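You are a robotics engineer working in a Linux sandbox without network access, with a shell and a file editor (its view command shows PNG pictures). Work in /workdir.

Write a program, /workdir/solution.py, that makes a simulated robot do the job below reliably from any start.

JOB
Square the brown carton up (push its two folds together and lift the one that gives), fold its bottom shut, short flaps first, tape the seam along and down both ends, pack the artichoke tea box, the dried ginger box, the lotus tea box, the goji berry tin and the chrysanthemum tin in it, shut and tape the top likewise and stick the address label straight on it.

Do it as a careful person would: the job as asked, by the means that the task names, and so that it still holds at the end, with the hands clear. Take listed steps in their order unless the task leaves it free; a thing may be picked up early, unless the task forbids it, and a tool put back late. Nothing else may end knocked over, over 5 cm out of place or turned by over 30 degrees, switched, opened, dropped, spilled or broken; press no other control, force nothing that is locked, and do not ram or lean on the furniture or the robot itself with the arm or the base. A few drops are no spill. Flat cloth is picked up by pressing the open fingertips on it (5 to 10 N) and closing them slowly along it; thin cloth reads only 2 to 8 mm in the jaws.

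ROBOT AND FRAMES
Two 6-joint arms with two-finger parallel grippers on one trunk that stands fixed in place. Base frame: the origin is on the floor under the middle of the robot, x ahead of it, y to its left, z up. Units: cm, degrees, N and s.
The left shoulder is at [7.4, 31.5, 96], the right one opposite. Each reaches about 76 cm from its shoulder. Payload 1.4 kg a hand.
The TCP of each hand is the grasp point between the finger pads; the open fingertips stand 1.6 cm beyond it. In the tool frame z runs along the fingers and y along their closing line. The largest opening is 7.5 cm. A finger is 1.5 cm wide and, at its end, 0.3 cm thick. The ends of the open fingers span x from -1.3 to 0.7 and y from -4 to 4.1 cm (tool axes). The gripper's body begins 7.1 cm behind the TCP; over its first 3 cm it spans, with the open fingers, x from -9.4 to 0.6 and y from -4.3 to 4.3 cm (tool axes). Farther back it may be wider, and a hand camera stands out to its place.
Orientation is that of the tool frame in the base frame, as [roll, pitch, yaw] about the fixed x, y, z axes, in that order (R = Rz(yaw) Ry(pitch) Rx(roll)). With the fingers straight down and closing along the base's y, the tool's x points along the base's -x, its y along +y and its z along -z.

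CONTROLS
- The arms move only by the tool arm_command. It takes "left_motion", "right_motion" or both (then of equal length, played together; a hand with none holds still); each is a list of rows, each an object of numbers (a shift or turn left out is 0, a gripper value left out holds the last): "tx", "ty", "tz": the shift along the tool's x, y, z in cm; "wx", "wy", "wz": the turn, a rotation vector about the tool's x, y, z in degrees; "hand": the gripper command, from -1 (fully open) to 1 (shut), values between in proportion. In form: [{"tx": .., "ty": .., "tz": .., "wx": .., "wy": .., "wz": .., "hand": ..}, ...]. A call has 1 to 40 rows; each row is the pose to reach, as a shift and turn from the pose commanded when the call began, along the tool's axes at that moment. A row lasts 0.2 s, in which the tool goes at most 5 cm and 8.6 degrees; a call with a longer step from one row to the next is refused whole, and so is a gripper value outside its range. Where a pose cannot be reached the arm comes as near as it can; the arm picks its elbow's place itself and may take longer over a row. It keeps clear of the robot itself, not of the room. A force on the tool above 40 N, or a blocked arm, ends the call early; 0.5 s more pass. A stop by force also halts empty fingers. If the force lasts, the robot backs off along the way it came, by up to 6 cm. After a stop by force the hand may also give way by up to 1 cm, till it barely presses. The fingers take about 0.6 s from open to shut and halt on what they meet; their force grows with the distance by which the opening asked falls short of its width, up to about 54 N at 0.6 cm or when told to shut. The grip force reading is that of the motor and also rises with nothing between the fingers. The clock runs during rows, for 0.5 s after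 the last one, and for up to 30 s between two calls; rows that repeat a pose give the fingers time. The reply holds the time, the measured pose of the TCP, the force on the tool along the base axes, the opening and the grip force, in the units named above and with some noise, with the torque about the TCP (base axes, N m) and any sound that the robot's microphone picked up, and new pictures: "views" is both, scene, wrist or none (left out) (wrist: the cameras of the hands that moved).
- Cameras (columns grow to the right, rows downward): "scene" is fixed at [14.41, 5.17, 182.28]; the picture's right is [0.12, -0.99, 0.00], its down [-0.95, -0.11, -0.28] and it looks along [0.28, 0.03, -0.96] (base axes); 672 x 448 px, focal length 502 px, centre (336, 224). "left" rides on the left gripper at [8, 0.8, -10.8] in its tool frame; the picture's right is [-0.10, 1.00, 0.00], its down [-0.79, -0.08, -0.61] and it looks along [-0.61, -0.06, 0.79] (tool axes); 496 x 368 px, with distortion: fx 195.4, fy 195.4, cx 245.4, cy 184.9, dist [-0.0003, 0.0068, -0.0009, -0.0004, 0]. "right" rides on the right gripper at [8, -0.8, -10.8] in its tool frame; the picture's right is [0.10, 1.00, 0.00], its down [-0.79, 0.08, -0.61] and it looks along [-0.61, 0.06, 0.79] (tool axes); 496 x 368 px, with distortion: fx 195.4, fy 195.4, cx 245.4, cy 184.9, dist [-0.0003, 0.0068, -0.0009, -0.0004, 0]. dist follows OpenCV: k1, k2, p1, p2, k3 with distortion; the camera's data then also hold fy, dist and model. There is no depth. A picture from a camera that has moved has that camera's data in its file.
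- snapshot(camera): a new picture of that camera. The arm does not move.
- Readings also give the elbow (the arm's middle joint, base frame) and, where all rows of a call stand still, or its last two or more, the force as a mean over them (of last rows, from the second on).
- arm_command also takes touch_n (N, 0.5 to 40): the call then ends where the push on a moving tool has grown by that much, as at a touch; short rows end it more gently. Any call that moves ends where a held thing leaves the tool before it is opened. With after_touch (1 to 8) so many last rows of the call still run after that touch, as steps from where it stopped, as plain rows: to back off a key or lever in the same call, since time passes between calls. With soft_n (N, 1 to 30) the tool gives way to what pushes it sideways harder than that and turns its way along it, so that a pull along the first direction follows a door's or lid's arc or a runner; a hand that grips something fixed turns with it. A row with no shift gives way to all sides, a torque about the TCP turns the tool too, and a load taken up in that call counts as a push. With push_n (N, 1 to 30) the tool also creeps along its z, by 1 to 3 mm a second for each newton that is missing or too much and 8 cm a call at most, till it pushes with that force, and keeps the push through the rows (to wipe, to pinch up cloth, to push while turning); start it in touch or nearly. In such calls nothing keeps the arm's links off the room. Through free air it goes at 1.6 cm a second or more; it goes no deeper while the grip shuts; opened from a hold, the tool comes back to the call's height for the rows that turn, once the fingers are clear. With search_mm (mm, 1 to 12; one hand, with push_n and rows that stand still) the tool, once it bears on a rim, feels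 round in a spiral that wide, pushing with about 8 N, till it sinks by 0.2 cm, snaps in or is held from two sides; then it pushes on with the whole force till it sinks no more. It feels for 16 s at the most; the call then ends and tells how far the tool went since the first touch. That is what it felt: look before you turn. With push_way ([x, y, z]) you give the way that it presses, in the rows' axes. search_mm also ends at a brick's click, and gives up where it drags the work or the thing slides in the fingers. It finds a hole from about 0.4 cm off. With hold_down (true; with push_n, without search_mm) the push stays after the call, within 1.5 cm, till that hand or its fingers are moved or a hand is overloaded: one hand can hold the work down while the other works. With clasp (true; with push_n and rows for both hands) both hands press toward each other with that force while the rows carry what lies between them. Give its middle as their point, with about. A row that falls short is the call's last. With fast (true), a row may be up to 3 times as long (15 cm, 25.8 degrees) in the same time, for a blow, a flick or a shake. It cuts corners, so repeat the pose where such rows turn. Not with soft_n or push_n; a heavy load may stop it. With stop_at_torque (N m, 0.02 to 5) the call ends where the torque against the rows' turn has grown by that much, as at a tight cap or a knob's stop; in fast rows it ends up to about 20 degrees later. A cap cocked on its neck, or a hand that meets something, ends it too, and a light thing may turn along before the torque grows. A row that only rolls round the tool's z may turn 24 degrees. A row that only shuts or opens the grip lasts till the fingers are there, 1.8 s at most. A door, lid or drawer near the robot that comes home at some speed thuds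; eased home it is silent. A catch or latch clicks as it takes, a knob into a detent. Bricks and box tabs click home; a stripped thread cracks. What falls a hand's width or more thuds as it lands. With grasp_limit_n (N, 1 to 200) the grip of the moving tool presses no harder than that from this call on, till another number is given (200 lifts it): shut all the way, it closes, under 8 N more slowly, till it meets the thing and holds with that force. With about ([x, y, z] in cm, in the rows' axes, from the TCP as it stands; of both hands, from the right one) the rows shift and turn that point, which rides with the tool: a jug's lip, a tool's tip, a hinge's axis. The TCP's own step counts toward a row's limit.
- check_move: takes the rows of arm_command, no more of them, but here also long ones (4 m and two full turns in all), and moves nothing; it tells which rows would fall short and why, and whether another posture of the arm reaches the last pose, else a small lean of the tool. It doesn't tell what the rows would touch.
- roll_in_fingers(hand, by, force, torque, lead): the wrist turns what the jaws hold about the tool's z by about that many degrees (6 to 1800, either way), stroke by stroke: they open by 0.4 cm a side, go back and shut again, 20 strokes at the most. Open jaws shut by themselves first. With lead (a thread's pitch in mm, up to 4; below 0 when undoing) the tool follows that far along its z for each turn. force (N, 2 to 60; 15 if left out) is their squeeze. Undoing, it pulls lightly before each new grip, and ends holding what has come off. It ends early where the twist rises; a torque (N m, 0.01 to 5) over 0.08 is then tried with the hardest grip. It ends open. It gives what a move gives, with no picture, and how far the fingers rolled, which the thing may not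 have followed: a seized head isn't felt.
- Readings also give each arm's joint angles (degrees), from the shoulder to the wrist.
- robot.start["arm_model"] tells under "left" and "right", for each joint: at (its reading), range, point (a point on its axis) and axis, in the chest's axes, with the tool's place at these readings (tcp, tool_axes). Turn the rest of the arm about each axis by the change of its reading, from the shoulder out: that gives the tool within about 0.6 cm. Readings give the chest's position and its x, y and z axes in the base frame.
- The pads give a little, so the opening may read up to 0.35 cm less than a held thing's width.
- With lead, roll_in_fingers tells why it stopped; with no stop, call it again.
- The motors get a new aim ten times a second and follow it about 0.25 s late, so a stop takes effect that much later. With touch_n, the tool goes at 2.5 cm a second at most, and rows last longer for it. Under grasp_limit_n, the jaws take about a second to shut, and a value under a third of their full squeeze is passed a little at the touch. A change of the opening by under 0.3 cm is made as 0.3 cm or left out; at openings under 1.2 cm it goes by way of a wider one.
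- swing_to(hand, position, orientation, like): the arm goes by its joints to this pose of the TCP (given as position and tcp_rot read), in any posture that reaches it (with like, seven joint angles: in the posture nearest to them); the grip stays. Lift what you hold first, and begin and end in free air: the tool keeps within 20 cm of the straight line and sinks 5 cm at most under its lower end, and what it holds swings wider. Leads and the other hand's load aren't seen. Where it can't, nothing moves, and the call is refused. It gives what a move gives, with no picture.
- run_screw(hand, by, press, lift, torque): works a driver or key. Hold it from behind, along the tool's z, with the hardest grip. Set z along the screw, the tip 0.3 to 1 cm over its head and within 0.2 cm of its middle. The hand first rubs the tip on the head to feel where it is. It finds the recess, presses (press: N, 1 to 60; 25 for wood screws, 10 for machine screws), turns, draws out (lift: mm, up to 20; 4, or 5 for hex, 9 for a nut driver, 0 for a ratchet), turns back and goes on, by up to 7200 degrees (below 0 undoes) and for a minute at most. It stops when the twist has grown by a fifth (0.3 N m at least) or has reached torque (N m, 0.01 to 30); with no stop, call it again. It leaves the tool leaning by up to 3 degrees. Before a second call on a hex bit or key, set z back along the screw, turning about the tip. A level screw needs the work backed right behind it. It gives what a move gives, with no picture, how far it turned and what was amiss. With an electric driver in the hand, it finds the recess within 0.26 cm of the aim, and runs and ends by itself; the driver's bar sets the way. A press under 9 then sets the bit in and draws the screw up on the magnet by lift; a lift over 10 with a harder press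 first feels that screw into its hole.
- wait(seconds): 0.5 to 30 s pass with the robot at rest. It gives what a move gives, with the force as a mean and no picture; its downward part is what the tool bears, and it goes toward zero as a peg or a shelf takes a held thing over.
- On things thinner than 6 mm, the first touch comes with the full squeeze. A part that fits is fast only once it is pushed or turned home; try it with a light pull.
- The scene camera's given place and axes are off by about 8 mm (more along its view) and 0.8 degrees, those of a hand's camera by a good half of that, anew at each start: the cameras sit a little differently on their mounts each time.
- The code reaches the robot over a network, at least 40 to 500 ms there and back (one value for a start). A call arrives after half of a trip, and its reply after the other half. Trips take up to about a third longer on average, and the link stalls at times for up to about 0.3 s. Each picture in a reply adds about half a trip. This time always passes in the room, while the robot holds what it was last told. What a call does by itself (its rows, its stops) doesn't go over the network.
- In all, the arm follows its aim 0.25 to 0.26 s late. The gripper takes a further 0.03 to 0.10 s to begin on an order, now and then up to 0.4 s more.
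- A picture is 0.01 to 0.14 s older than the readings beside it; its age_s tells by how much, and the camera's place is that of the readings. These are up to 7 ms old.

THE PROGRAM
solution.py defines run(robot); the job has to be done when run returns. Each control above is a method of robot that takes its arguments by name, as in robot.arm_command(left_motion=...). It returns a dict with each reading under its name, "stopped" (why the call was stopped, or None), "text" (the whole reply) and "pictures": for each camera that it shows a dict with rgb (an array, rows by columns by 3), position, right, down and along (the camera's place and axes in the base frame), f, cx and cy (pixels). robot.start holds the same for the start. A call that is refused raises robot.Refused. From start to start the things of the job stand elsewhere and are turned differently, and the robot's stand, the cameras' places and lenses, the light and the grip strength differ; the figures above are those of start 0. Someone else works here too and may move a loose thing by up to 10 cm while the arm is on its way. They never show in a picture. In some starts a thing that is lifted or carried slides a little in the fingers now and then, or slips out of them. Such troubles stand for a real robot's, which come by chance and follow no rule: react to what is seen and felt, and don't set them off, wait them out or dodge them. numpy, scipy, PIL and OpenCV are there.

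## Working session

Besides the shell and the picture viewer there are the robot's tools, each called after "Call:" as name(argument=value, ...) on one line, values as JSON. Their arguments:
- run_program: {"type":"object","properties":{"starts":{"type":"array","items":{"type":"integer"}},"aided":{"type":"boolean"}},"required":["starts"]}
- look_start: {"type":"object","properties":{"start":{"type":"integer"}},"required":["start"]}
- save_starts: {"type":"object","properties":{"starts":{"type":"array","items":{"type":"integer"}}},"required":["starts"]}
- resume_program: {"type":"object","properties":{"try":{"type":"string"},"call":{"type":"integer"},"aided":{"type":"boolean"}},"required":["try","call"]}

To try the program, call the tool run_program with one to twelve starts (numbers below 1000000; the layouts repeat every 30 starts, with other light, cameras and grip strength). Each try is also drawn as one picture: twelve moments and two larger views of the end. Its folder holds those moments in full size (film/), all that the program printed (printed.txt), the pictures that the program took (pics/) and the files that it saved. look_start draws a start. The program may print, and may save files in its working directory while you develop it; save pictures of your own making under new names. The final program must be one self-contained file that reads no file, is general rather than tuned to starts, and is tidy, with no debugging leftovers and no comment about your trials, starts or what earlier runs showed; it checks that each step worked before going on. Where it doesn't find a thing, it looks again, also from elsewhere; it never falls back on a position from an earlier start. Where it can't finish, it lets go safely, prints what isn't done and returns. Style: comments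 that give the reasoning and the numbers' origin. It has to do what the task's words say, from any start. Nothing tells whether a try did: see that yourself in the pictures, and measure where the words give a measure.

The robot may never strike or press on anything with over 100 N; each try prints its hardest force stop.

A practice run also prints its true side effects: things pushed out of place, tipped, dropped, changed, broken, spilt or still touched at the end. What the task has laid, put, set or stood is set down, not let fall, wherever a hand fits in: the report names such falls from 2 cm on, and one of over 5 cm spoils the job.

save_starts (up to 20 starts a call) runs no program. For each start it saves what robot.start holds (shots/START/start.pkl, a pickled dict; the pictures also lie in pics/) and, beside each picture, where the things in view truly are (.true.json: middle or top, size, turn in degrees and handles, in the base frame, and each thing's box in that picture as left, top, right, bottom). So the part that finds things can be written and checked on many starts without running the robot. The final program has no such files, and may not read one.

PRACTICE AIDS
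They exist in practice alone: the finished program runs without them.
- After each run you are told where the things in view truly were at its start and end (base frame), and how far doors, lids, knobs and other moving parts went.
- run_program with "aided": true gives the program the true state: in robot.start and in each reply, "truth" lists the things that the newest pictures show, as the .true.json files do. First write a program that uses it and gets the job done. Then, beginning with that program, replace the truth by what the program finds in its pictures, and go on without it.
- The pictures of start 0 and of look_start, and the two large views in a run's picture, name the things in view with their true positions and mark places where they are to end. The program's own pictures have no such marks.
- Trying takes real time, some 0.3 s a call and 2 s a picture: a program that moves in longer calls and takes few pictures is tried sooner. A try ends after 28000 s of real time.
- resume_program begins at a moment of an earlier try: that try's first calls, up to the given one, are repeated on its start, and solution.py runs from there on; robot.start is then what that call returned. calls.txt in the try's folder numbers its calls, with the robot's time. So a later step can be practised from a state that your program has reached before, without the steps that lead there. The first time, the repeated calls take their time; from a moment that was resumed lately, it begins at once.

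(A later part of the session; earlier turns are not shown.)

```bash
cd /workdir; cat src/d_things.py src/e_see.py
```

```text
# ---------------------------------------------------------------- the things (sizes in cm)

TABLE = 74.0
LONG, WIDE, HIGH, FLAP, CARD = 22.0, 15.0, 10.1, 7.6, 0.35  # the carton: inside length and width, walls, flaps, card
SPRUNG = 52  # degrees that a folded long flap keeps when it is let go
FLAT = 2  # degrees between the walls of the flat carton
OUT = dict(near=-X, left=Y, far=X, right=-Y)  # its walls, as it stands before the robot
ENDS = dict(upper=1, lower=-1)


def spot(x, y, yaw):
    return Pose([x, y, TABLE], turn(yaw * Z))


def yaw_of(pose):
    return heading(pose.R[:, 0])


def hinge(wall):
    """Where a flap turns, seen from the middle of the rim. The short flaps lie one card lower."""
    return OUT[wall] * (WIDE + CARD) / 2 if wall in ('near', 'far') else OUT[wall] * (LONG + CARD) / 2 - CARD * Z


def on_flap(wall, angle, along, off=0):
    """A point so far along a flap that is folded in by an angle, and so far off its middle plane."""
    return hinge(wall) + along * (Z * cos(angle) - OUT[wall] * sin(angle)) + off * flap_normal(wall, angle)


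def flap_normal(wall, angle):
    return OUT[wall] * cos(angle) + Z * sin(angle)


class Carton:
    """The carton as twelve plates. Its own axes: x across, y along the seam, z to the upper end.
    While it lies, that end points at the robot and the far wall is on top."""

    def __init__(self, place, lying=True, shear=FLAT):
        self.place, self.lying, self.shear = place, lying, shear
        self.flaps = {(end, wall): 0.0 for end in ENDS for wall in OUT}

    def copy(self, **changes):
        twin = Carton(self.place, self.lying, self.shear)
        twin.flaps = dict(self.flaps)
        vars(twin).update(changes)
        return twin

    @property
    def shut(self):
        """With one end folded shut it cannot shear."""
        return 90 in self.flaps.values()

    @property
    def pose(self):
        if self.lying:
            return self.place @ Pose((CARD + WIDE / 2 * sin(self.shear)) * Z, turn(-90 * Y))
        return self.place + (HIGH / 2 + (CARD / 2 if self.flaps['lower', 'near'] else FLAP)) * Z

    @property
    def rim(self):
        return self.pose @ Pose(HIGH / 2 * Z)

    @property
    def floor(self):
        """Under the middle of the wall that it lies on."""
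        return self.place @ Pose(WIDE / 2 * cos(self.shear) * Y)

    def set_flaps(self, angle, *walls):
        self.flaps.update({('upper', wall): angle for wall in walls})

    def turn_over(self):
        """Name its parts anew once it lies with the other end toward the robot."""
        mirror = dict(near='far', far='near', left='left', right='right')
        self.flaps = {(end, wall): self.flaps['lower' if end == 'upper' else 'upper', mirror[wall]] for end, wall in self.flaps}
        self.lying = True

    def plates(self):
        """Each wall and flap as a block whose x is its outward normal."""
        slant = vec(sin(self.shear), -cos(self.shear), 0)
        plates, pose = {}, self.pose
        for wall, out in OUT.items():
            if wall in ('near', 'far'):
                normal, middle, size, width = out, out[0] * slant * WIDE / 2, (CARD, LONG, HIGH), LONG
            else:
                normal, middle, size, width = out[1] * np.cross(Z, slant), out * LONG / 2, (CARD, WIDE, HIGH - 2 * CARD), WIDE - 2 * CARD
            own = pose @ Pose(middle + normal * CARD / 2, np.column_stack([normal, np.cross(Z, normal), Z]))
            plates[wall] = Block(own, size)
            for end, sign in ENDS.items():
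                fold = Pose(sign * size[2] / 2 * Z, turn(-sign * self.flaps[end, wall] * Y))
                plates[end, wall] = Block(own @ fold @ Pose(sign * FLAP / 2 * Z), (CARD, width, FLAP))
        return plates

    def as_seen(self):
        """The same with one lid for the flaps of an end that is shut, as its seam hardly shows."""
        plates = self.plates()
        for end, sign in ENDS.items():
            if all(self.flaps[end, wall] == 90 for wall in OUT):
                plates = {key: plate for key, plate in plates.items() if key[0] != end}
                plates[end] = Block(self.pose @ Pose(sign * HIGH / 2 * Z), (WIDE + 2 * CARD, LONG + CARD, CARD))
        return plates

    def points(self):
        """Points all over it, as balls of no size."""
        grid = np.array([(0, a, b) for a in np.linspace(-1, 1, 5) for b in (-1, 1)])
        return np.vstack([np.c_[plate.pose @ (grid * plate.half), np.zeros(len(grid))] for plate in self.plates().values()])


# The tape gun's axes: from the middle of its roller, x away from the handle, y toward the roll, z along the roller.
ROLLER_R, GUN_HALF = 1.25, 2.9
GUN_BLOCKS = [((-10.5, 5.9, 0), (10.6, 10.6, 5.8)), ((-2.1, 0.9, 0), (6.8, 4.4, 5.8)), ((-23, 3.1, 0), (13, 2.4, 3))]
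GUN_BALLS = np.vstack([beads((0, 0, -1.6), (0, 0, 1.6), ROLLER_R, 2), beads((-3, 1, -1.2), (-3, 1, 1.2), 1.7, 2),
                       beads((-17, 3.1, 0), (-28.5, 3.1, 0), 1.6, 5),
                       [(-10.4 + 2.4 * cos(a), 6 + 2.4 * sin(a), 0, 3) for a in range(0, 360, 60)]])
GUN_WEIGHT, GUN_BALANCE = 4.9, vec(-15.5, 3.8, 0)

BOX, TIN = vec(7.8, 4.6, 4.0), vec(5.3, 5.3, 4.0)
GOODS = {'artichoke tea box': BOX, 'dried ginger box': BOX, 'lotus tea box': BOX, 'goji berry tin': TIN, 'chrysanthemum tin': TIN}
GRIPPED = {'tape gun': 2.2, 'address label': 0, **{name: size[1] for name, size in GOODS.items()}}  # the opening that holds each
BOARD_TOP = TABLE + 0.8  # the goods stand on a cutting board

# The label's axes: from its middle, x along it into the feeder.
LABEL = vec(11.4, 7.6, 0.04)
LABEL_TOP = TABLE + 7.5
FEEDER, FEEDER_PLACE = vec(10.7, 11.9, 7.3), Pose([2.95, 0, -3.85])

# The table's axes start at its near left corner, and the instruction board's under the middle of its foot.
TABLE_OUTLINE = [(0, 0), (0, -84.4), (32.3, -105.2), (59.8, -105.2), (59.8, 0)]
BOARD, BOARD_LEAN = vec(0.3, 42.2, 30.4), Pose(R=turn(29 * Y)) @ Pose(15.2 * Z)

# What to keep clear of, as (pose, size) in each thing's axes. With the table go the ornament on it and the water cooler beside it.
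BLOCKS = {'table': [(Pose([50, -15, 3]), (18, 20, 8)), (Pose([49, -12, 6]), (11, 12, 12)), (Pose([50, 20, 6]), (45, 34, 90))],
          'instruction board': [(BOARD_LEAN, BOARD + 1)],
          'tape gun': [(Pose(middle), size) for middle, size in GUN_BLOCKS],
          'label feeder': [(Pose(-0.4 * X), FEEDER + [1, 0, 0.4])],
          'address label': [(Pose(), LABEL + 0.4 * Z)],
          **{name: [(Pose(), size)] for name, size in GOODS.items()}}
ROBOT = [Block(Pose([4.5, 0, 87]), (24, 84, 5)), Block(Pose([0, 0, 120]), (8, 8, 70))]  # its base plate and camera mast


class World:
    """Where everything was last seen or put."""

    def __init__(self):
        self.carton = None
        self.places = {}  # of the other things, by name
        self.holder = {}  # the hand that holds a thing; its place is then in that tool's frame

    def room(self, without=()):
        """What stands on and around the table, but for the carton."""
        return ROBOT + [Block(place @ pose, size) for name, place in self.places.items()
                        if name not in without and name not in self.holder for pose, size in BLOCKS[name]]

    def table(self):
        return Block(self.places['table'] @ Pose([30, -52, -2]), (60, 104, 4))

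    def obstacles(self):
        if not self.carton:  # nothing is known yet, but nothing on the table is higher than this
            return ROBOT + [Block(Pose([60, 0, TABLE]), (80, 130, 16))]
        return self.room() + [self.table()] + list(self.carton.plates().values())

    def from_edge(self, points):
        """How far points lie inside the table's near edge and its cut right corner."""
        x, y, _ = np.moveaxis(self.places['table'].inv() @ points[..., :3], -1, 0)
        return np.minimum(x, (y + 84) * cos(32) + x * sin(32))


# ---------------------------------------------------------------- pictures

# Colours are points (log red/green, log green/blue) after white balance. Glare and print draw a colour toward grey
# and shade deepens it, so each is a sector of that plane: its direction, half its width, and its least strength.
WOOD = vec(0.30, 0.37)
COLOURS = dict(green=(131, 26, 0.15), pink=(-15, 12, 0.2), red=(16, 11, 0.45), yellow=(82, 6, 0.85), orange=(63, 6.5, 0.85))


def soft(v):
    """A smooth step from 0 to 1 about v = 0."""
    return 0.5 + 0.5 * np.tanh(v)


class View:
    """One picture with, for each material, how much each pixel looks like it."""

    def __init__(self, name, picture, cast=(0, 0)):
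        self.read = Pose(picture['position'], nearest_rotation(np.column_stack([picture[k] for k in ('right', 'down', 'along')])))
        self.f, self.centre = picture['f'], vec(picture['cx'], picture['cy'])
        self.dist = picture.get('dist', np.zeros(5))
        self.rgb = cv2.GaussianBlur(picture['rgb'].astype(np.float32), (0, 0), 0.7) + 6
        log = np.log(cv2.GaussianBlur(self.rgb, (0, 0), 0.8))
        self.light = log.mean(2) - np.percentile(log.mean(2), 97)
        self.chroma = log[..., :2] - log[..., 1:]
        self.name, self.cast, self.maps = name, cast, {}
        self.hidden = np.zeros((math.ceil(log.shape[0] / 6), math.ceil(log.shape[1] / 6)), bool)  # by the arms, in cells of 6 pixels

    def project(self, camera, points):
        """Pixels of points; those behind the camera or far outside the picture go to (-99, -99)."""
        local = camera.inv() @ points
        ahead = local[..., 2:] > 0.55 * np.linalg.norm(local[..., :2], axis=-1, keepdims=True) + 0.5
        flat = local[..., :2] / np.where(ahead, local[..., 2:], 1e3)
        r2 = (flat ** 2).sum(-1, keepdims=True)
        k1, k2, p1, p2, k3 = self.dist
        flat = flat * (1 + r2 * (k1 + r2 * (k2 + r2 * k3)) + 2 * flat @ [[p2], [p1]]) + r2 * vec(p2, p1)
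        return np.where(ahead, flat * self.f + self.centre, -99)

    def inside(self, pixels, margin=3):
        return ((pixels > margin) & (pixels < vec(*self.light.shape[::-1]) - 1 - margin)).all(-1)

    def hide(self, camera, balls, parts):
        rows, columns = np.indices(self.hidden.shape) * 6 + 2.5
        flat = (np.c_[columns.ravel(), rows.ravel()] - self.centre) / self.f
        points = camera @ np.c_[flat * (1 - self.dist[1] * (flat ** 2).sum(1, keepdims=True) ** 2), np.ones(len(flat))]
        hidden = behind_balls(balls, camera.p, points) | np.isfinite(entries(parts, camera.p, points).min(1))
        self.hidden = cv2.dilate(hidden.reshape(self.hidden.shape).astype(np.uint8), np.ones((3, 3))) > 0

    def free(self, pixels):
        cells = np.clip(pixels // 6, 0, np.array(self.hidden.shape[::-1]) - 1).astype(int)
        return ~self.hidden[cells[..., 1], cells[..., 0]]

    def colour_cast(self):
        """From the table, which is most of the brown in front of the robot, and the least yellow of it."""
        pixels = self.project(self.read, np.array([[(x, y, TABLE) for x in range(32, 80)] for y in range(-40, 40)]))
        chroma = sample(self.chroma, pixels)[self.inside(pixels) & (sample(self.light, pixels) > -2)]
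        chroma = chroma[np.linalg.norm(chroma - WOOD, axis=1) < 0.2]
        yellowness = chroma[:, 1] - chroma[:, 0]
        return np.median(chroma[yellowness <= np.percentile(yellowness, 70)], 0) - WOOD

    def map(self, material):
        if material not in self.maps:
            chroma, lit = self.chroma - self.cast, soft((self.light + 2.5) / 0.25)
            if material in ('card', 'wood'):
                yellower = cv2.GaussianBlur(chroma[..., 1] - chroma[..., 0], (0, 0), 1) - (WOOD[1] - WOOD[0])
                like = soft((0.13 - abs(yellower - 0.04)) / 0.03) * soft((chroma.sum(2) - 0.38) / 0.06) * lit
                if material == 'card':  # it is yellower than the table by 0.07, but less so in the light that the table throws back
                    like = np.maximum(like * (0.45 + 0.55 * soft((yellower - 0.03) / 0.025)), self.map('orange'))  # or it is taped
            elif material == 'white':
                like = soft((0.19 - np.linalg.norm(chroma, axis=2)) / 0.05) * soft((self.light + 0.55) / 0.2)
            elif material in ('dark', 'finger'):
                like = np.maximum(soft((0.42 - np.linalg.norm(chroma, axis=2)) / 0.12) * soft((-0.9 - self.light) / 0.3), 1 - lit)
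            else:
                hue, half, least = COLOURS[material]
                strength, off = np.linalg.norm(chroma, axis=2), abs(wrap(np.degrees(np.arctan2(chroma[..., 1], chroma[..., 0])) - hue))
                like = soft((0.05 + strength * np.radians(half - off)) / 0.04) * soft((strength - least + 0.5 * np.minimum(self.light + 1.3, 0)) / 0.08)
            self.maps[material] = like.astype(np.float32)
        return self.maps[material]


def sample(image, pixels):
    """The picture's values at a table of pixels."""
    if not pixels.size:
        return np.zeros(pixels.shape[:2] + image.shape[2:])
    return cv2.remap(image, pixels.astype(np.float32), None, cv2.INTER_LINEAR, borderMode=cv2.BORDER_REPLICATE)


class Solid:
    """A convex body in its own axes: the planes of its faces, and its edges with the faces that meet in them."""

    def __init__(self, corners):
        hull = ConvexHull(corners)
        self.planes = np.unique(hull.equations.round(4) + 0.0, axis=0)
        pairs = [(i, k, j) for i, around in enumerate(hull.neighbors) for k, j in enumerate(around)
                 if i < j and hull.equations[i, :3] @ hull.equations[j, :3] < 0.9999]
        self.ends = hull.points[[np.delete(hull.simplices[i], k) for i, k, _ in pairs]]
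        self.faces = hull.equations[[[i, j] for i, _, j in pairs]]


@functools.lru_cache(None)
def cuboid(*size):
    return Solid(np.array(list(itertools.product(*[(-s / 2, s / 2) for s in size]))))


def prism(outline, low, high):
    return Solid(np.array([(x, y, z) for x, y in outline for z in (low, high)]))


def cylinder(radius, low, high):
    return prism([(1.006 * radius * cos(a), 1.006 * radius * sin(a)) for a in range(0, 360, 15)], low, high)


# A solid at a pose. One without a material only hides what lies behind it.
Part = collections.namedtuple('Part', 'solid pose material owner', defaults=[None])


def entries(parts, eye, points):
    """Where the rays from the eye through the points enter each part, as a share of the way (inf: never)."""
    normals = np.vstack([part.solid.planes[:, :3] @ part.pose.R.T for part in parts])
    heights = np.concatenate([part.solid.planes @ np.r_[part.pose.inv() @ eye, 1] for part in parts])
    first = np.cumsum([0] + [len(part.solid.planes) for part in parts[:-1]])
    rates = (points - eye) @ normals.T + 1e-12
    shares = -heights / rates
    enter = np.maximum.reduceat(np.where(rates < 0, shares, -np.inf), first, 1)
    leave = np.minimum.reduceat(np.where(rates > 0, shares, np.inf), first, 1)
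    return np.where((enter < leave) & (enter > 0), enter, np.inf)


def behind_balls(balls, eye, points):
    rays, centres = points - eye, balls[:, :3] - eye
    along = rays / np.linalg.norm(rays, axis=1, keepdims=True) @ centres.T
    return (((centres ** 2).sum(1) - along ** 2 < balls[:, 3] ** 2) & (along > 0)).any(1)


class Outline:
    """Points on the parts' visible contours in one view, about every 6 pixels."""

    def __init__(self, view, camera, parts, everywhere=False):
        eye, rows = camera.p, []
        for k, part in enumerate(parts):
            facing = part.solid.faces @ np.r_[part.pose.inv() @ eye, 1] > 0
            contour = (facing[:, 0] != facing[:, 1]) & bool(part.material)
            ends = part.pose @ part.solid.ends[contour]
            rows.append(np.c_[ends.reshape(-1, 6), part.solid.faces[contour, :, :3].sum(1) @ part.pose.R.T, np.full(len(ends), k)])
        rows = np.vstack(rows)
        counts = np.ceil(np.linalg.norm(rows[:, 3:6] - rows[:, :3], axis=1) / 0.35).astype(int)
        shares = np.concatenate([(np.arange(n) + 0.5) / n for n in counts])[:, None]
        rows = np.repeat(rows, counts, 0)
        points = rows[:, :3] + shares * (rows[:, 3:6] - rows[:, :3])
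        pixels = view.project(camera, points)
        steps = np.linalg.norm(view.project(camera, points + (rows[:, 3:6] - rows[:, :3]) / np.repeat(counts, counts)[:, None]) - pixels, axis=1)
        keep = view.inside(pixels) & (np.diff(np.cumsum(np.minimum(steps, 6)) // 6, prepend=0) > 0)
        rows, points, pixels = rows[keep], points[keep], pixels[keep]
        outward = np.cross(rows[:, 3:6] - rows[:, :3], points - eye)
        outward *= (np.sign((outward * rows[:, 6:9]).sum(1)) / np.linalg.norm(outward, axis=1))[:, None]
        normals = (outward @ camera.R)[:, :2]
        scale = view.f / (camera.inv() @ points)[:, 2] / np.linalg.norm(normals, axis=1)  # pixels per cm
        own = rows[:, 9].astype(int)
        behind = entries(parts, eye, points + outward * (2.5 / scale)[:, None])
        keep = (behind.min(1) > 1 - 0.6 / np.linalg.norm(points - eye, axis=1)) & (entries(parts, eye, points + 0.02 * outward).min(1) > 0.995)
        materials = np.array([str(part.material) for part in parts])
        inner = np.isfinite(behind.min(1)) & (materials[behind.argmin(1)] == materials[own])  # the same material lies behind
        keep &= np.where(materials[own] == 'finger', ~inner, view.free(pixels) | everywhere)
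        self.part, self.points, self.pixels, self.outward, self.scale = own[keep], points[keep], pixels[keep], outward[keep], scale[keep]
        self.normals = (normals / np.linalg.norm(normals, axis=1, keepdims=True))[keep]
        self.material, self.inner = materials[self.part], inner[keep]

    def match(self, view, reach):
        """The four best edges in the picture across each point: their offsets in pixels, and strengths from 0 to 1."""
        steps = np.arange(-reach - 4, reach + 5)
        lines = self.pixels[:, None] + steps[:, None] * self.normals[:, None]
        aside = 1.5 * self.normals[:, None, ::-1] * [1, -1]
        colour = sum(sample(view.rgb, lines + k * aside) for k in (-1, 0, 1))
        change = (colour[:, 5:-3] - colour[:, 3:-5]) / (colour[:, 5:-3] + colour[:, 3:-5] + 60)
        contrast = np.sqrt(change.mean(2) ** 2 + 12 * change.var(2))
        slope = np.linalg.norm(colour[:, 5:-3] - colour[:, 3:-5], axis=2) * np.sqrt(contrast / (abs(change.mean(2)) + 0.3 * contrast + 1e-6))
        like = np.zeros(lines.shape[:2])
        for material in set(self.material):
            like[self.material == material] = sample(view.map(material), lines[self.material == material])
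        within, beyond = (like[:, :-8] + like[:, 1:-7] + like[:, 2:-6]) / 3, (like[:, 6:-2] + like[:, 7:-1] + like[:, 8:]) / 3
        strength = contrast ** 2 / (contrast ** 2 + 0.04 ** 2) * np.where(self.inner[:, None], 0.6 * np.maximum(within, beyond), within * (1 - 0.8 * beyond))
        before, here, after = slope[:, :-2], slope[:, 1:-1], slope[:, 2:]
        free = view.inside(lines[:, 5:-5], 1) & (view.free(lines[:, 5:-5]) | (self.material == 'finger')[:, None])
        strength = strength[:, 1:-1] * ((here >= before) & (here > after) & free)
        offsets = steps[5:-5] + 0.5 * (before - after) / np.minimum(before + after - 2 * here, -1e-6)
        best = np.argsort(-strength, 1)[:, :4]
        return np.clip(np.take_along_axis(offsets, best, 1), -reach, reach), np.take_along_axis(strength, best, 1)
```

```bash
cd /workdir; cat src/e_fit.py src/e_truth.py src/z_dev.py; cat lg.sh tr.sh tmp/res.py
```

```text
# ---------------------------------------------------------------- finding things, and the arms' own errors

CAMERAS = ('scene', *SIDES)
GOODS_COLOURS = dict(zip(GOODS, ('green', 'orange', 'pink', 'red', 'yellow')))
SHAPES = {
    'table': [Part(prism(TABLE_OUTLINE, -2.9, 0), Pose(), 'wood'), Part(cuboid(16, 18, 6), Pose([51, -14, 3]), None)],  # with the ornament on it
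    'instruction board': [Part(cuboid(*BOARD), BOARD_LEAN, 'white')],
    'tape gun': [Part(cylinder(3.8, -0.05, 0.05), Pose([-10.55, 5.85, 2.45]), 'red'), Part(cylinder(5.33, -2.4, 2.4), Pose([-10.55, 5.85, 0]), 'orange'),
                 Part(cuboid(12.9, 2, 2.85), Pose([-23, 3.1, 0]), 'red'), Part(cylinder(1.15, -0.05, 0.05), Pose(2.6 * Z), 'dark'),
                 Part(cuboid(6.8, 4.4, 4.8), Pose([-2.1, 0.9, 0]), None)],
    'label feeder': [Part(cuboid(*FEEDER), Pose(), 'dark')],
    'address label': [Part(cuboid(*LABEL), Pose(), 'white')],
    **{name: [Part(cuboid(*BOX) if size is BOX else cylinder(TIN[0] / 2, -2, 2), Pose(), GOODS_COLOURS[name])] for name, size in GOODS.items()}}
# The pointed end of a finger, from its inner face, and the rest of the hand, which hides what lies behind it.
FINGER = [(1.55, 0.6, -0.55, 0.26), (-0.7, 0.6, -2.25, 0.67), (-3.2, 0.6, -4, 1.64)]  # sections: z, x of the front and the rear, thickness
FINGERS = [(sign, Solid(np.array([corner for z, front, rear, thick in piece for corner in ((front, 0, z), (rear, 0, z), (front, sign * thick, z))])))
           for sign in (1, -1) for piece in zip(FINGER, FINGER[1:])]
PALM, FINGER_ROOT = Part(cuboid(10.2, 11.5, 10.8), Pose([-4.3, 0, -11.7]), None), cuboid(10, 3, 3.4)


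TINS = [name for name, size in GOODS.items() if size is TIN]
# Each thing's height over the table, and the turns to try in a search.
LOOSE = {'tape gun': (GUN_HALF, np.arange(-180, 180, 8)), 'address label': (LABEL_TOP - TABLE, np.arange(-84, 85, 12)),
         **{name: (BOARD_TOP - TABLE + 2, np.zeros(1) if name in TINS else np.arange(-90, 90, 15)) for name in GOODS}}
SLIDE = vec(0.5, 0.1, 0.5, 1, 3, 1)  # how a thing may sit in the fingers: their pads fix three of its six freedoms


def moved(pose, by):
    """A pose shifted (cm) and turned about its own origin (degrees)."""
    return Pose(pose.p + by[:3], turn(by[3:6]) @ pose.R)


def on_table(shift, yaw, lift=0):
    """A doubt of a thing that stands on something."""
    return vec(shift, shift, lift, 0, 0, yaw)


def carton_doubt(shift, yaw, shear=0.5, flaps=0):
    return np.r_[on_table(shift, yaw), shear, np.broadcast_to(flaps, 4)]


class Eyes:
    """Fits the outlines of known shapes to the pictures. One Kalman filter estimates all at once: the things'
    places, how each camera sits on its mount, and what the joints' readings are off by. A hand's camera
    sees its own fingers, so it ties the true fingertips to the things."""

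    def __init__(self, robot, arms, world):
        self.robot, self.arms, self.world = robot, arms, world
        self.casts = {}
        self.mount = {s: arms.read[s].inv() @ View(s, robot.start['pictures'][s]).read for s in SIDES}
        self.skew = {name: np.zeros(6) for name in CAMERAS}
        self.slots, self.cov = {}, np.zeros((0, 0))
        self.views, self.seen, self.postures, self.left_out = [], {}, {}, set()
        self.doubt('scene', (0.8, 0.8, 1.6, 0.8, 0.8, 0.8))
        for side in SIDES:
            self.doubt(side, (0.4, 0.4, 0.9, 0.5, 0.5, 0.5))
            self.doubt(side + ' arm', (1.5, 1.5, 1.8, 2.2, 2, 1.8))
        # The fingers start wide open, which tells how far away the camera sits.
        self.fit([View(s, robot.start['pictures'][s]) for s in SIDES], (14, 6, 4))

    # ------------------------------------------------------------ what is estimated

    def doubt(self, name, sigma, anew=False):
        """Add to the uncertainty of something, or start it anew."""
        if name not in self.slots:
            self.slots[name] = len(self.cov) + np.arange(len(sigma))
            self.cov = np.pad(self.cov, (0, len(sigma)))
        slot = self.slots[name]
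        if anew:
            self.settle(slot)
        self.cov[slot, slot] += np.square(sigma)

    def settle(self, slot):
        self.cov[slot], self.cov[:, slot] = 0, 0

    def nudge(self, name, by):
        if name in CAMERAS:
            self.skew[name] = self.skew[name] + by
        elif name.endswith(' arm'):
            self.arms.fault[name[:-4]] = self.arms.fault[name[:-4]] + by
        elif name == 'carton':  # as any thing, and then its shear and its upper flaps
            carton = self.world.carton
            carton.place = moved(carton.place, by)
            floor, carton.shear = carton.floor, carton.shear + by[6]
            carton.place = floor @ Pose(-WIDE / 2 * cos(carton.shear) * Y)
            for wall, angle in zip(OUT, by[7:]):
                carton.flaps['upper', wall] += angle * (carton.flaps['upper', wall] != 90)  # a shut one stays shut
        elif name in self.world.holder:
            self.world.places[name] = moved(Pose(), by) @ self.world.places[name]
        elif name in self.world.places:
            self.world.places[name] = moved(self.world.places[name], by)

    def parts(self, name):
        world = self.world
        if name == 'carton':
            plates = world.carton.as_seen() if world.carton else {}
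            return [Part(cuboid(*2 * plate.half), plate.pose, 'card', name) for key, plate in plates.items() if key not in self.left_out]
        if name in SIDES:
            place, half = self.arms.pose(name), self.arms.width(name) / 2
            shapes = [Part(solid, Pose(sign * half * Y), 'finger') for sign, solid in FINGERS] + [PALM]
            shapes += [Part(FINGER_ROOT, Pose([-4.3, sign * (half + 1.5), -4.8]), None) for sign in (1, -1)]
        else:
            place, shapes = self.place(name), SHAPES[name]
        return [Part(part.solid, place @ part.pose, part.material, name) for part in shapes]

    def camera(self, view):
        nominal = view.read if view.name == 'scene' else self.arms.pose(view.name) @ self.mount[view.name]
        return nominal @ moved(Pose(), self.skew[view.name])

    def everything(self, view):
        """Only a hand's own camera is near enough to make out its fingers."""
        return [part for name in ['carton', *self.world.places] + [view.name] * (view.name in SIDES) for part in self.parts(name)]

    # ------------------------------------------------------------ fitting

    def take(self, *cameras):
        arms, self.views = self.arms, []
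        for name in cameras:
            reply = self.robot.snapshot(camera=name)
            trace(self.arms, 'snapshot', reply); dump(pic=name, n=DEV['n'], tag='', expect=expected(self.world))  #D
            view = View(name, reply['pictures'][name])
            if name in SIDES:  # the arm may have crept since its last reading
                arms.read[name] = view.read @ self.mount[name].inv()
            if name not in self.casts:
                self.casts[name] = view.colour_cast()
            view.cast = self.casts[name]
            self.hide_arms(view)
            self.views.append(view)
        return self.views

    def hide_arms(self, view):
        arms, camera = self.arms, self.camera(view)
        balls = np.vstack([arms.chain[s].body(arms.chain[s].solve([arms.pose(s)]), hand_balls(arms.width(s)))[0] for s in SIDES if s != view.name])
        view.hide(camera, balls, [part for s in SIDES for part in self.parts(s)])

    def rates(self, view):
        """How fast each part moves past the camera with each number of the filter, as a twist about the base's origin."""
        def frames(name):
            owners = {name, name[:-4], *(held for held, side in self.world.holder.items() if name == side + ' arm')}
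            return [self.camera(view)] + [part.pose for owner in present if owner in owners for part in self.parts(owner)], owners

        parts = self.everything(view)
        present, rates = list(dict.fromkeys(part.owner for part in parts)), np.zeros((len(parts), 6, len(self.cov)))
        for name, slot in self.slots.items():
            before, owners = frames(name)
            for k in np.flatnonzero(self.cov[slot, slot]):
                step = 0.01 * np.eye(len(slot))[k]
                self.nudge(name, step)
                after, _ = frames(name)
                self.nudge(name, -step)
                spins = np.array([b.R @ a.R.T for a, b in zip(before, after)])[:, [2, 0, 1], [1, 2, 0]]
                twists = np.c_[[b.p - a.p for a, b in zip(before, after)] - np.cross(spins, [a.p for a in before]), spins] / 0.01
                rates[[part.owner in owners for part in parts], :, slot[k]] = twists[1:]
                rates[:, :, slot[k]] -= twists[0]
        return rates

    def measure(self, view, rates, reach):
        """For each point of the outlines: how it moves with the filter's numbers, the edges near it, and how much it counts."""
        self.hide_arms(view)
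        parts = self.everything(view)
        outline = Outline(view, self.camera(view), parts)
        lever = np.c_[outline.outward, np.cross(outline.points, outline.outward)] * outline.scale[:, None]
        noise = np.hypot(0.7, 0.1 * outline.scale)  # pixels: the picture's, and a millimetre of the shapes'
        worth = 1 / (2 + np.bincount(outline.part)[outline.part] / 12)  # the points of one part err alike
        owners = np.array([part.owner for part in parts])[outline.part]
        return (np.einsum('ni,nij->nj', lever, rates[outline.part]), *outline.match(view, reach), noise, worth, owners, outline.inner)

    def fit(self, views, reaches=(26, 9, 4)):
        """Each point takes the edge that suits best, first loosely and then ever more strictly."""
        rates, total = [self.rates(view) for view in views], np.zeros(len(self.cov))
        for reach in reaches:
            slopes, offsets, strengths, noise, worth, owners, inner = map(
                np.concatenate, zip(*[self.measure(view, rate, reach) for view, rate in zip(views, rates)]))
            spread = np.minimum(((slopes @ self.cov) * slopes).sum(1), (reach / 2.2) ** 2)
            step = np.zeros(len(total))
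            for loose in (1, 1, 0.6, 0.35, 0.2, 0.1, 0.05, 0, 0):
                variance = noise ** 2 + loose * spread
                chances = strengths * np.exp(-(offsets - (slopes @ step)[:, None]) ** 2 / (3 * variance[:, None]))
                shares = chances / (0.12 + chances.sum(1, keepdims=True)) * (worth / variance)[:, None]
                gain = np.linalg.solve(np.eye(len(total)) + self.cov @ (slopes.T * shares.sum(1) @ slopes), self.cov)
                step = gain @ (slopes.T @ ((shares * offsets).sum(1) + shares.sum(1) * (slopes @ total))) - total
            total += step
            for name, slot in self.slots.items():
                self.nudge(name, step[slot])
        self.cov = (gain + gain.T) / 2
        found, counts = np.minimum(chances.max(1) / 0.35, 1), np.where(inner, 0.3, 1)
        self.seen = {name: (found @ (counts * (owners == name)), counts[owners == name].sum()) for name in set(owners)}

    def fit_all(self, views, reach=26):
        """The scene camera goes first: it errs least, and brings the hands' cameras within reach of the right edges."""
        self.fit([view for view in views if view.name == 'scene'] or views, (reach, 5))
        self.fit(views, (max(reach, 14), 8, 4))

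    def quality(self, name):
        """The share of a thing's outline that the last fit found, marked down where little of it is in view."""
        found, points = self.seen.get(name, (0, 0))
        return found / (points + 4)

    def evidence(self):
        """An outline in the right place is found to about 0.72 of its length, and one in a wrong place to about 0.38."""
        return sum(found - 0.55 * points for found, points in self.seen.values())

    def search(self, views, name, shifts, changes):
        """Move a thing to where its material lies within its outline and not beyond. Tries each change at each shift."""
        anchor, best = self.parts(name)[0].pose.p, (-np.inf, None)
        for change in changes:
            self.nudge(name, change)
            parts = self.parts(name)
            ways = shifts + (anchor - parts[0].pose.p) * (name != 'carton' and name not in self.world.holder)
            scores = np.zeros(len(ways))
            for view in views:
                camera = self.camera(view)
                outline = Outline(view, camera, parts, everywhere=True)
                outer = np.flatnonzero(~outline.inner)
                stride = len(outer) // 50 + 1
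                outer = outer[::stride]
                for material in set(outline.material[outer]):
                    pick = outer[outline.material[outer] == material]
                    within, beyond = (view.project(camera, ways[:, None] + outline.points[pick] + gap * outline.outward[pick]) for gap in (-0.8, 0.8))
                    clear = view.inside(within) & view.inside(beyond) & view.free(within) & view.free(beyond)
                    scores += stride * ((sample(view.map(material), within) ** 2 - sample(view.map(material), beyond) ** 2 - 0.2) * clear).sum(1)
            self.nudge(name, -change)
            if scores.max() > best[0]:
                best = scores.max(), change + np.pad(ways[scores.argmax()], (0, len(change) - 3))
        self.nudge(name, best[1])

    def sweep(self, views, name, angles, within=200):
        """Search the table for a thing, wherever its material shows and no other thing accounts for that."""
        part = self.parts(name)[0]
        others = [other for other in self.everything(views[0]) if other.owner not in (name, 'label feeder', 'carton') and other.material != 'wood']
        points = self.world.places['table'] @ (grid(32, 54) + [30, -52, part.pose.p[2] - TABLE])
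        shows = np.zeros(len(points), bool)
        for view in views:
            camera = self.camera(view)
            pixels = view.project(camera, points)
            like = sample(view.map(part.material), pixels.reshape(65, -1, 2))
            shows |= ((cv2.dilate(like, np.ones((3, 3))).ravel() > 0.7) & view.inside(pixels) & view.free(pixels)
                      & np.isinf(entries(others, camera.p, points).min(1)))
        for block in self.world.room(without=(name, 'label feeder')):
            shows &= block.gap(np.c_[points, np.full(len(points), 2)][:, None]) > (0 if part.material == 'orange' else -4)
        shifts, size = points[shows] - part.pose.p, len(self.slots[name])
        self.search(views, name, np.vstack([0 * X, shifts[np.linalg.norm(shifts, axis=1) < within]]), turns(angles, size))
        self.search(views, name, grid(1.5, 1.5, 0.5), turns((-6, -3, 0, 3, 6), size))

    def save(self):
        return copy.deepcopy((self.world.carton, self.world.places, self.skew, self.arms.fault, self.slots, self.cov, self.seen))

    def restore(self, state):
        self.world.carton, self.world.places, self.skew, self.arms.fault, self.slots, self.cov, self.seen = copy.deepcopy(state)
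< truncated lines 252-300 >
...'])
            self.doubt(side + ' arm', np.full(6, min(0.6, 0.1 + norm(posture - self.postures.get(side, posture)) / 150)))
            self.postures[side] = posture
        before, results = self.save(), []
        for change, reach in [(None, 6), (None, 26)] + [(change, 14) for change in (*guesses, *searches)]:
            if change in searches and self.quality(name) > enough:
                break
            self.restore(before)
            if change:
                change(views)
            self.fit_all(views, reach)
            handicap = 0.035 * self.seen.get(name, (0, 0))[1] * bool(change)  # things mostly stay where they are
            results.append((self.evidence() - handicap, len(results), self.save()))
            self.restore(max(results)[2])
        DEV['second'] = '%d/%d' % (max(results)[1], len(results))  #D

    def accept(self, name, before):
        """A fit that failed would mislead the next one."""
        if not self.sure(name):
            DEV['second'] += ' NO q%.2f %s ' % (self.quality(name), off_truth(self.world.carton) if name == 'carton' else '')  #D
            self.restore(before)
            self.seen = {}
        return self.sure(name)

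    def look_at(self, name, *cameras, within=15):
        """Someone may have moved it by 10 cm."""
        self.doubt(name, on_table(0.7, 5 * (name not in TINS)))
        before = self.save()
        self.look(name, self.take(*cameras), 0.86, [lambda views: self.find(views, name, within)])
        return self.accept(name, before)

    def look_at_held(self, name, *cameras):
        slides = np.array([(x, 0, z, 0, angle, 0) for x in range(-3, 4) for z in (-1, 0, 1) for angle in range(-24, 25, 8)], float)
        self.doubt(name, SLIDE, anew=True)
        before = self.save()
        self.look(name, self.take(*cameras), 0.6, [lambda views: self.search(views, name, np.zeros((1, 3)), slides)])
        return self.accept(name, before)

    def look_at_carton(self, others=(), scan=(), within=11):
        """others: the other states that it may be in. scan: the flaps that may stand at any angle."""
        def suppose(state, views, search=False):
            self.world.carton = state.copy()
            self.doubt('carton', carton_doubt(1, 4, 0.5 if state.shut else 3, 4), anew=True)
            if search:
                self.search(views, 'carton', grid(within, within), turns(range(-48, 49, 6), 11))
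                self.search(views, 'carton', grid(1.5, 1.5, 0.5), turns((-4, -2, 0, 2, 4), 11))

        carton, guesses, before, views = self.world.carton.copy(), [], self.save(), self.take(*CAMERAS)
        if scan:
            sprung = carton.copy()
            sprung.set_flaps(SPRUNG, *[wall for wall in ('near', 'far') if wall in scan and carton.flaps['upper', wall] > 72])
            guesses = [functools.partial(self.scan_flaps, scan)] + [functools.partial(suppose, sprung)] * (sprung.flaps != carton.flaps)
        suppose(carton, views)
        self.look('carton', views, 0.62, [functools.partial(suppose, state, search=True) for state in (carton, *others)], guesses)
        best = self.world.carton.copy()
        if self.quality('carton') < 0.62 or best.place.gap(carton.place)[0] > 3:  # it has parallel edges some 2 cm apart, and the fit may have caught the wrong ones
            suppose(best, views)
            self.look('carton', views, 0.68, [functools.partial(suppose, best.copy(place=best.place @ Pose(2.2 * out))) for out in OUT.values()])
        self.settle(self.slots['carton'][7:])  # the hands will move the flaps
        return self.accept('carton', before)

    def scan_flaps(self, walls, views):
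        """Fit the carton without these flaps, and then try each at every angle."""
        def score(wall, angle):
            flaps['upper', wall], total = angle, 0
            for view in views:
                outline = Outline(view, self.camera(view), self.parts('carton'))
                offsets, strengths = outline.match(view, 6)
                total += (np.minimum((strengths * np.exp(-(offsets / 3.5) ** 2)).max(1) / 0.35, 1) - 0.5) @ np.where(outline.inner, 0.3, 1)
            return total

        self.world.carton.set_flaps(0, *walls)
        self.left_out = {('upper', wall) for wall in walls}
        self.fit_all(views, 14)
        flaps = self.world.carton.flaps
        for wall in walls:
            self.left_out.discard(('upper', wall))
            flaps['upper', wall] = max(range(-14, 91, 8), key=functools.partial(score, wall))
        self.settle(self.slots['carton'][7:])
        self.doubt('carton', carton_doubt(0.3, 1, 0, 4))

    def shows(self, material, points, normal):
        """How much points on a surface look like a material in the last pictures; NaN where none shows them well."""
        like = np.full(len(points), np.nan)
        for view in self.views:
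            camera = self.camera(view)
            pixels, rays = view.project(camera, points), camera.p - points
            shown = (view.inside(pixels) & view.free(pixels) & (rays @ normal > 0.25 * np.linalg.norm(rays, axis=1))
                     & (entries(self.everything(view), camera.p, points + 0.3 * normal).min(1) > 1))
            like = np.fmax(like, np.where(shown, sample(view.map(material), pixels[None])[0], np.nan))
        return like


def grid(span_x, span_y, step=1.0):
    return np.array([(x, y, 0) for x in np.arange(-span_x, span_x + 0.01, step) for y in np.arange(-span_y, span_y + 0.01, step)])


def turns(angles, size=6):
    return np.outer(angles, np.eye(size)[5])


# ---------------- development layer: logs against the truth, resume ----------------
import json, time, os, pickle, base64, zlib, builtins
np.set_printoptions(suppress=True, linewidth=200)
_LOG = open('log.txt', 'w'); _DAT = open('dat.jsonl', 'w')
DEV = dict(n=0, T={}, new={}, pic=0, second='')
def note(*a):
    _LOG.write(' '.join(map(str, a)) + '\n'); _LOG.flush()
def f1(v): return '(' + ' '.join('%.1f' % x for x in v) + ')'
def dump(**kw):
    _DAT.write(json.dumps(kw, default=lambda a: a.tolist()) + '\n'); _DAT.flush()
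def trace(arms, control, r):
    DEV['n'] += 1
    if r.get('clock', 0) > globals().get('LIMIT', 1500): raise RuntimeError('out of time')
    new = {t['name'].replace('brown carton ', ''): t for t in r.get('truth', [])}
    DEV['new'] = dict(DEV['new'] if control == 'snapshot' else {}, **new); DEV['T'].update(new)
    extra = [l[:260] for l in r['text'].split('\n') if l and not l.startswith(('left_', 'right_', 'chest', 'clock', 'left joints', 'right joints', 'stopped')) and 'stops so far' not in l]
    if control != 'snapshot' and (extra or r['stopped']): note('   >>', DEV['n'], (r['stopped'] or '')[:200], *extra)
    dump(n=DEV['n'], control=control, extra=extra, r={k: v for k, v in r.items() if k not in ('pictures', 'text', 'arm_model')})
def flaps():
    return ' '.join('%s=%.0f' % (''.join(w[0] for w in n.split()), t['now']) for n, t in DEV['T'].items() if 'now' in t and (n == 'back wall' and abs(t['now'] - 90) > 4 or 'flap' in n and abs(t['now']) > 5 and abs(t['now'] - 90) > 1.5))
def carton_truth(c):
    T = DEV['T']; t = T['brown carton']; c = c.copy(); second = c.flaps['lower', 'near'] > 45
    yaw = yaw_of(c.place) + wrap(t['yaw'] + 90 - yaw_of(c.place), 180); R = turn(yaw * Z)
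    for n in ('left wall', 'right wall', 'back wall'):
        if n in DEV['new'] or n in T and n == 'back wall': c.shear = 180 - T[n]['now'] if n == 'back wall' else T[n]['now']; break
    if second: c.shear = 90
    p = vec(*t['centre']) + R @ (-7.5 * cos(c.shear) * Y + (0 if c.lying else (-1 if second else 1) * (7.5 * sin(c.shear) + .175)) * X)
    c.place = spot(*p[:2], yaw)
    for wall, n in dict(left='left', right='right', near='back' if second else 'front', far='front' if second else 'back').items():
        k = '%s %s flap' % (n, 'top' if second else 'bottom')
        if k in T: c.flaps['upper', wall] = T[k]['now']
    return c
def thing_truth(name):
    t = DEV['T'].get({'tape gun': 'red tape gun'}.get(name, name))
    return t and Pose(t['centre'], turn(t['yaw'] * Z)) @ {'tape gun': Pose([14.1, -4.9, 0]), 'address label': Pose(R=turn(90 * Z))}.get(name, Pose())
def off_truth(k):
    if 'brown carton' not in DEV['T']: return ''
    t = carton_truth(k).place
    return 'D%s t%.0f' % (f1([*(k.place.inv() @ t.p)[:2], wrap(yaw_of(t) - yaw_of(k.place))]), DEV['T']['brown carton']['tilt'])
def show(job, tag, *more):
    a, o = job.arms, '%d %s' % (DEV['n'], tag)
    for h in SIDES:
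        e = a.tip(h) - a.goal[h] @ TIP
        if a.goal[h].gap(REST[h])[0] > 1: o += ' |%s%s' % (h[0], f1(job.carton.place.R.T @ e)) + (' w%.2f' % a.width(h) if .1 < a.width(h) < 7.3 else '')
    o += ' ' + off_truth(job.carton)
    for m in more:
        if m in DEV['T']: t = DEV['T'][m]; o += ' %s y%.0f t%.0f' % (f1(job.carton.place.inv() @ vec(*t['centre'])), wrap(t['yaw'] - yaw_of(job.carton.place) - 90, 180), t['tilt'])
    note(o, flaps(), *[m for m in more if m not in DEV['T']])
def show_look(job, name):
    e, c = job.eyes, job.carton; o = '%d  see %s q%.2f/%d %s' % (DEV['n'], name[:6], e.quality(name), e.seen.get(name, (0, 0))[1], DEV['second'] if DEV['second'][-1:] != '2' else '')
    if name == 'carton':
        o += ' %s sh%.0f f%s %s %s' % (f1([*c.place.p[:2], yaw_of(c.place)]), c.shear, str([round(c.flaps['upper', w]) for w in OUT]).replace(', ', ','), off_truth(c), flaps())
    elif name in job.world.holder: g = job.world.places[name] @ GUN_GRIP; o += ' slid' + f1([*g.p, *turn_of(g.R)])
    else:
        p, t = e.place(name), thing_truth(name); o += ' ' + f1([*p.p, yaw_of(p)]) + (' D' + f1([*(t.p - p.p), wrap(yaw_of(t) - yaw_of(p), 180) * (name not in TINS)]) if t else '')
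    note(o)
def film(job, *cams):
    for c in cams or ['scene']:
        trace(job.arms, 'snapshot', job.arms.robot.snapshot(camera=c)); dump(pic=c, n=DEV['n'], tag='film', expect=expected(job.world))
def expected(w):
    w = w.carton; return w and dict(p=w.place.p, yaw=yaw_of(w.place), lying=w.lying, shear=w.shear, flaps=list(w.flaps.values()))
def fake(robot): return hasattr(type(robot), 'FAKE')


def pack_state(job):
    a, w, e = job.arms, job.world, job.eyes
    def plain(v):
        if isinstance(v, Pose): return ('Pose', v.p, v.R, v.push)
        if isinstance(v, Carton): return ('Carton', {k: plain(x) for k, x in vars(v).items()})
        if isinstance(v, dict): return {k: plain(x) for k, x in v.items()}
        if isinstance(v, list): return [plain(x) for x in v]
        return v
    d = dict(T=DEV['T'], model={k: DEV['start'][k] for k in ('arm_model', 'chest position')},
             arms={k: getattr(a, k) for k in ('aim', 'goal', 'fault', 'adrift', 'load', 'held', 'read', 'reply')}, world=vars(w),
             eyes={k: getattr(e, k) for k in ('casts', 'mount', 'skew', 'slots', 'cov', 'postures')},
             job={k: v for k, v in vars(job).items() if k not in ('arms', 'world', 'eyes')})
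    d['arms']['reply'] = {k: v for k, v in a.reply.items() if k not in ('pictures', 'truth')}
    return dict(n=DEV['n'], blob=base64.b64encode(zlib.compress(pickle.dumps(plain(d)))).decode())
def open_state(s):
    def rich(v):
        if isinstance(v, tuple) and v and isinstance(v[0], str) and v[0] == 'Pose': p = Pose(v[1], v[2]); p.push = v[3]; return p
        if isinstance(v, tuple) and v and isinstance(v[0], str) and v[0] == 'Carton': c = Carton(None); vars(c).update(rich(v[1])); return c
        if isinstance(v, dict): return {k: rich(x) for k, x in v.items()}
        if isinstance(v, list): return [rich(x) for x in v]
        return v
    return dict(rich(pickle.loads(zlib.decompress(base64.b64decode(s['blob'])))), n=s['n'])
class Resumed:
    def __init__(s, robot, d): s._r = robot; s.start = dict(d['arms']['reply'], **d['model'])
    def __getattr__(s, k): return getattr(s._r, k)
def resumed_job(robot, d):
    robot = Resumed(robot, d); init = Eyes.__init__
    Eyes.__init__ = lambda s, robot, arms, world: vars(s).update(robot=robot, arms=arms, world=world, views=[], seen={}, left_out=set())
    job = Job(robot); Eyes.__init__ = init
    for k in ('arms', 'world', 'eyes'): vars(getattr(job, k)).update(d[k])
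    vars(job).update(d['job']); DEV.update(n=d['n'], T=d['T'], start=robot.start)
    return job
def run(robot):
    R = min(RESUME, key=lambda r: abs(r['clock'] - robot.start['clock']) + norm(vec(*r['right']) - robot.start['right_position'])) if robot.start['clock'] > 1 else None
    if R: job = resumed_job(robot, open_state(R['state'])); note('resumed', R['run'], 'clock %.1f, was %.1f' % (robot.start['clock'], R['clock']))
    else: DEV['start'] = robot.start; job = Job(robot)
    if fake(robot): robot.job = job
    t0 = time.process_time()
    try:
        for k, (name, step) in enumerate(job.steps()):
            if R and k < R['step']: continue
            if k >= globals().get('STOP', 99): break
            job.arms.wait(0.5); r = job.arms.reply
            dump(step=k, name=name, clock=r['clock'], right=r['right_position'], state=pack_state(job))
            note('== %d %s: call %d, clock %.0f, cpu %.1f' % (k, name, DEV['n'], r['clock'], time.process_time() - t0)); job.attempt(step)
        job.arms.wait(0.5); r = job.arms.reply
        dump(step=k if k >= globals().get('STOP', 99) else k + 1, name='end', clock=r['clock'], right=r['right_position'], state=pack_state(job))
        note('== end: call %d, clock %.0f, cpu %.1f' % (DEV['n'], job.arms.reply['clock'], time.process_time() - t0))
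    except Trouble as e:
        note('GAVE UP', e, 'clock %.0f' % job.arms.reply['clock'])
        if fake(robot): raise
    except Exception:
        import traceback; note(traceback.format_exc()[-1500:])
        if fake(robot): raise
#!/bin/bash
# lg.sh run from-regex to-regex [width]
sed -n "/$2/,/${3:-ZZZZ}/p" runs/$1/log.txt | grep -v 'moved (-\?0.[0-2] -\?0.[0-2] -\?0.[0-9])' | sed 's/ hand out of reach, approached as far as the arm can: row [0-9]*//; s/ C([^)]*)//; s/ t90//; s/ z86.6//; s/\([ (-]\)0\./\1./g; s/-\.0/0/g; s/ w\(1\.[01]\|\.27\|3.16\|2.18\)[0-9]*//g' | cut -c1-${4:-170}
#!/bin/bash
# tr.sh RUN : steps and troubles of each start
for d in runs/$1_start*; do echo -n "${d##*start}: "; grep -E "^== |TROUBLE|GAVE|Error|tape ok|^variant|label off" $d/log.txt | sed -E 's/^== ([0-9]+|end)[^:]*: call ([0-9]+), clock ([0-9]+).*/[\1 c\2 t\3]/; s/TROUBLE /!/; s/the //g; s/^variant //' | tr '\n' ' ' | sed 's/\[0 c1 t[0-9]*\] \[1 c[0-9]* t[0-9]*\] //'; echo; done
"""res.py RUN:STEP ... -> tmp/r.py with the states; prints the calls to resume from"""
import sys,json
R=[]
for a in sys.argv[1:]:
    run,step=a.split(':'); f='/workdir/runs/%s/state.jsonl'%run
    import os
    d=[d for d in map(json.loads,open(f if os.path.exists(f) else '/workdir/runs/%s/dat.jsonl'%run)) if d.get('step')==int(step)][-1]
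    R.append(dict(d,run=run)); print(run,d['name'],'call',d['state']['n'])
open('/workdir/tmp/r.py','w').write('\nRESUME = json.loads(%r)\n'%json.dumps(R))
```

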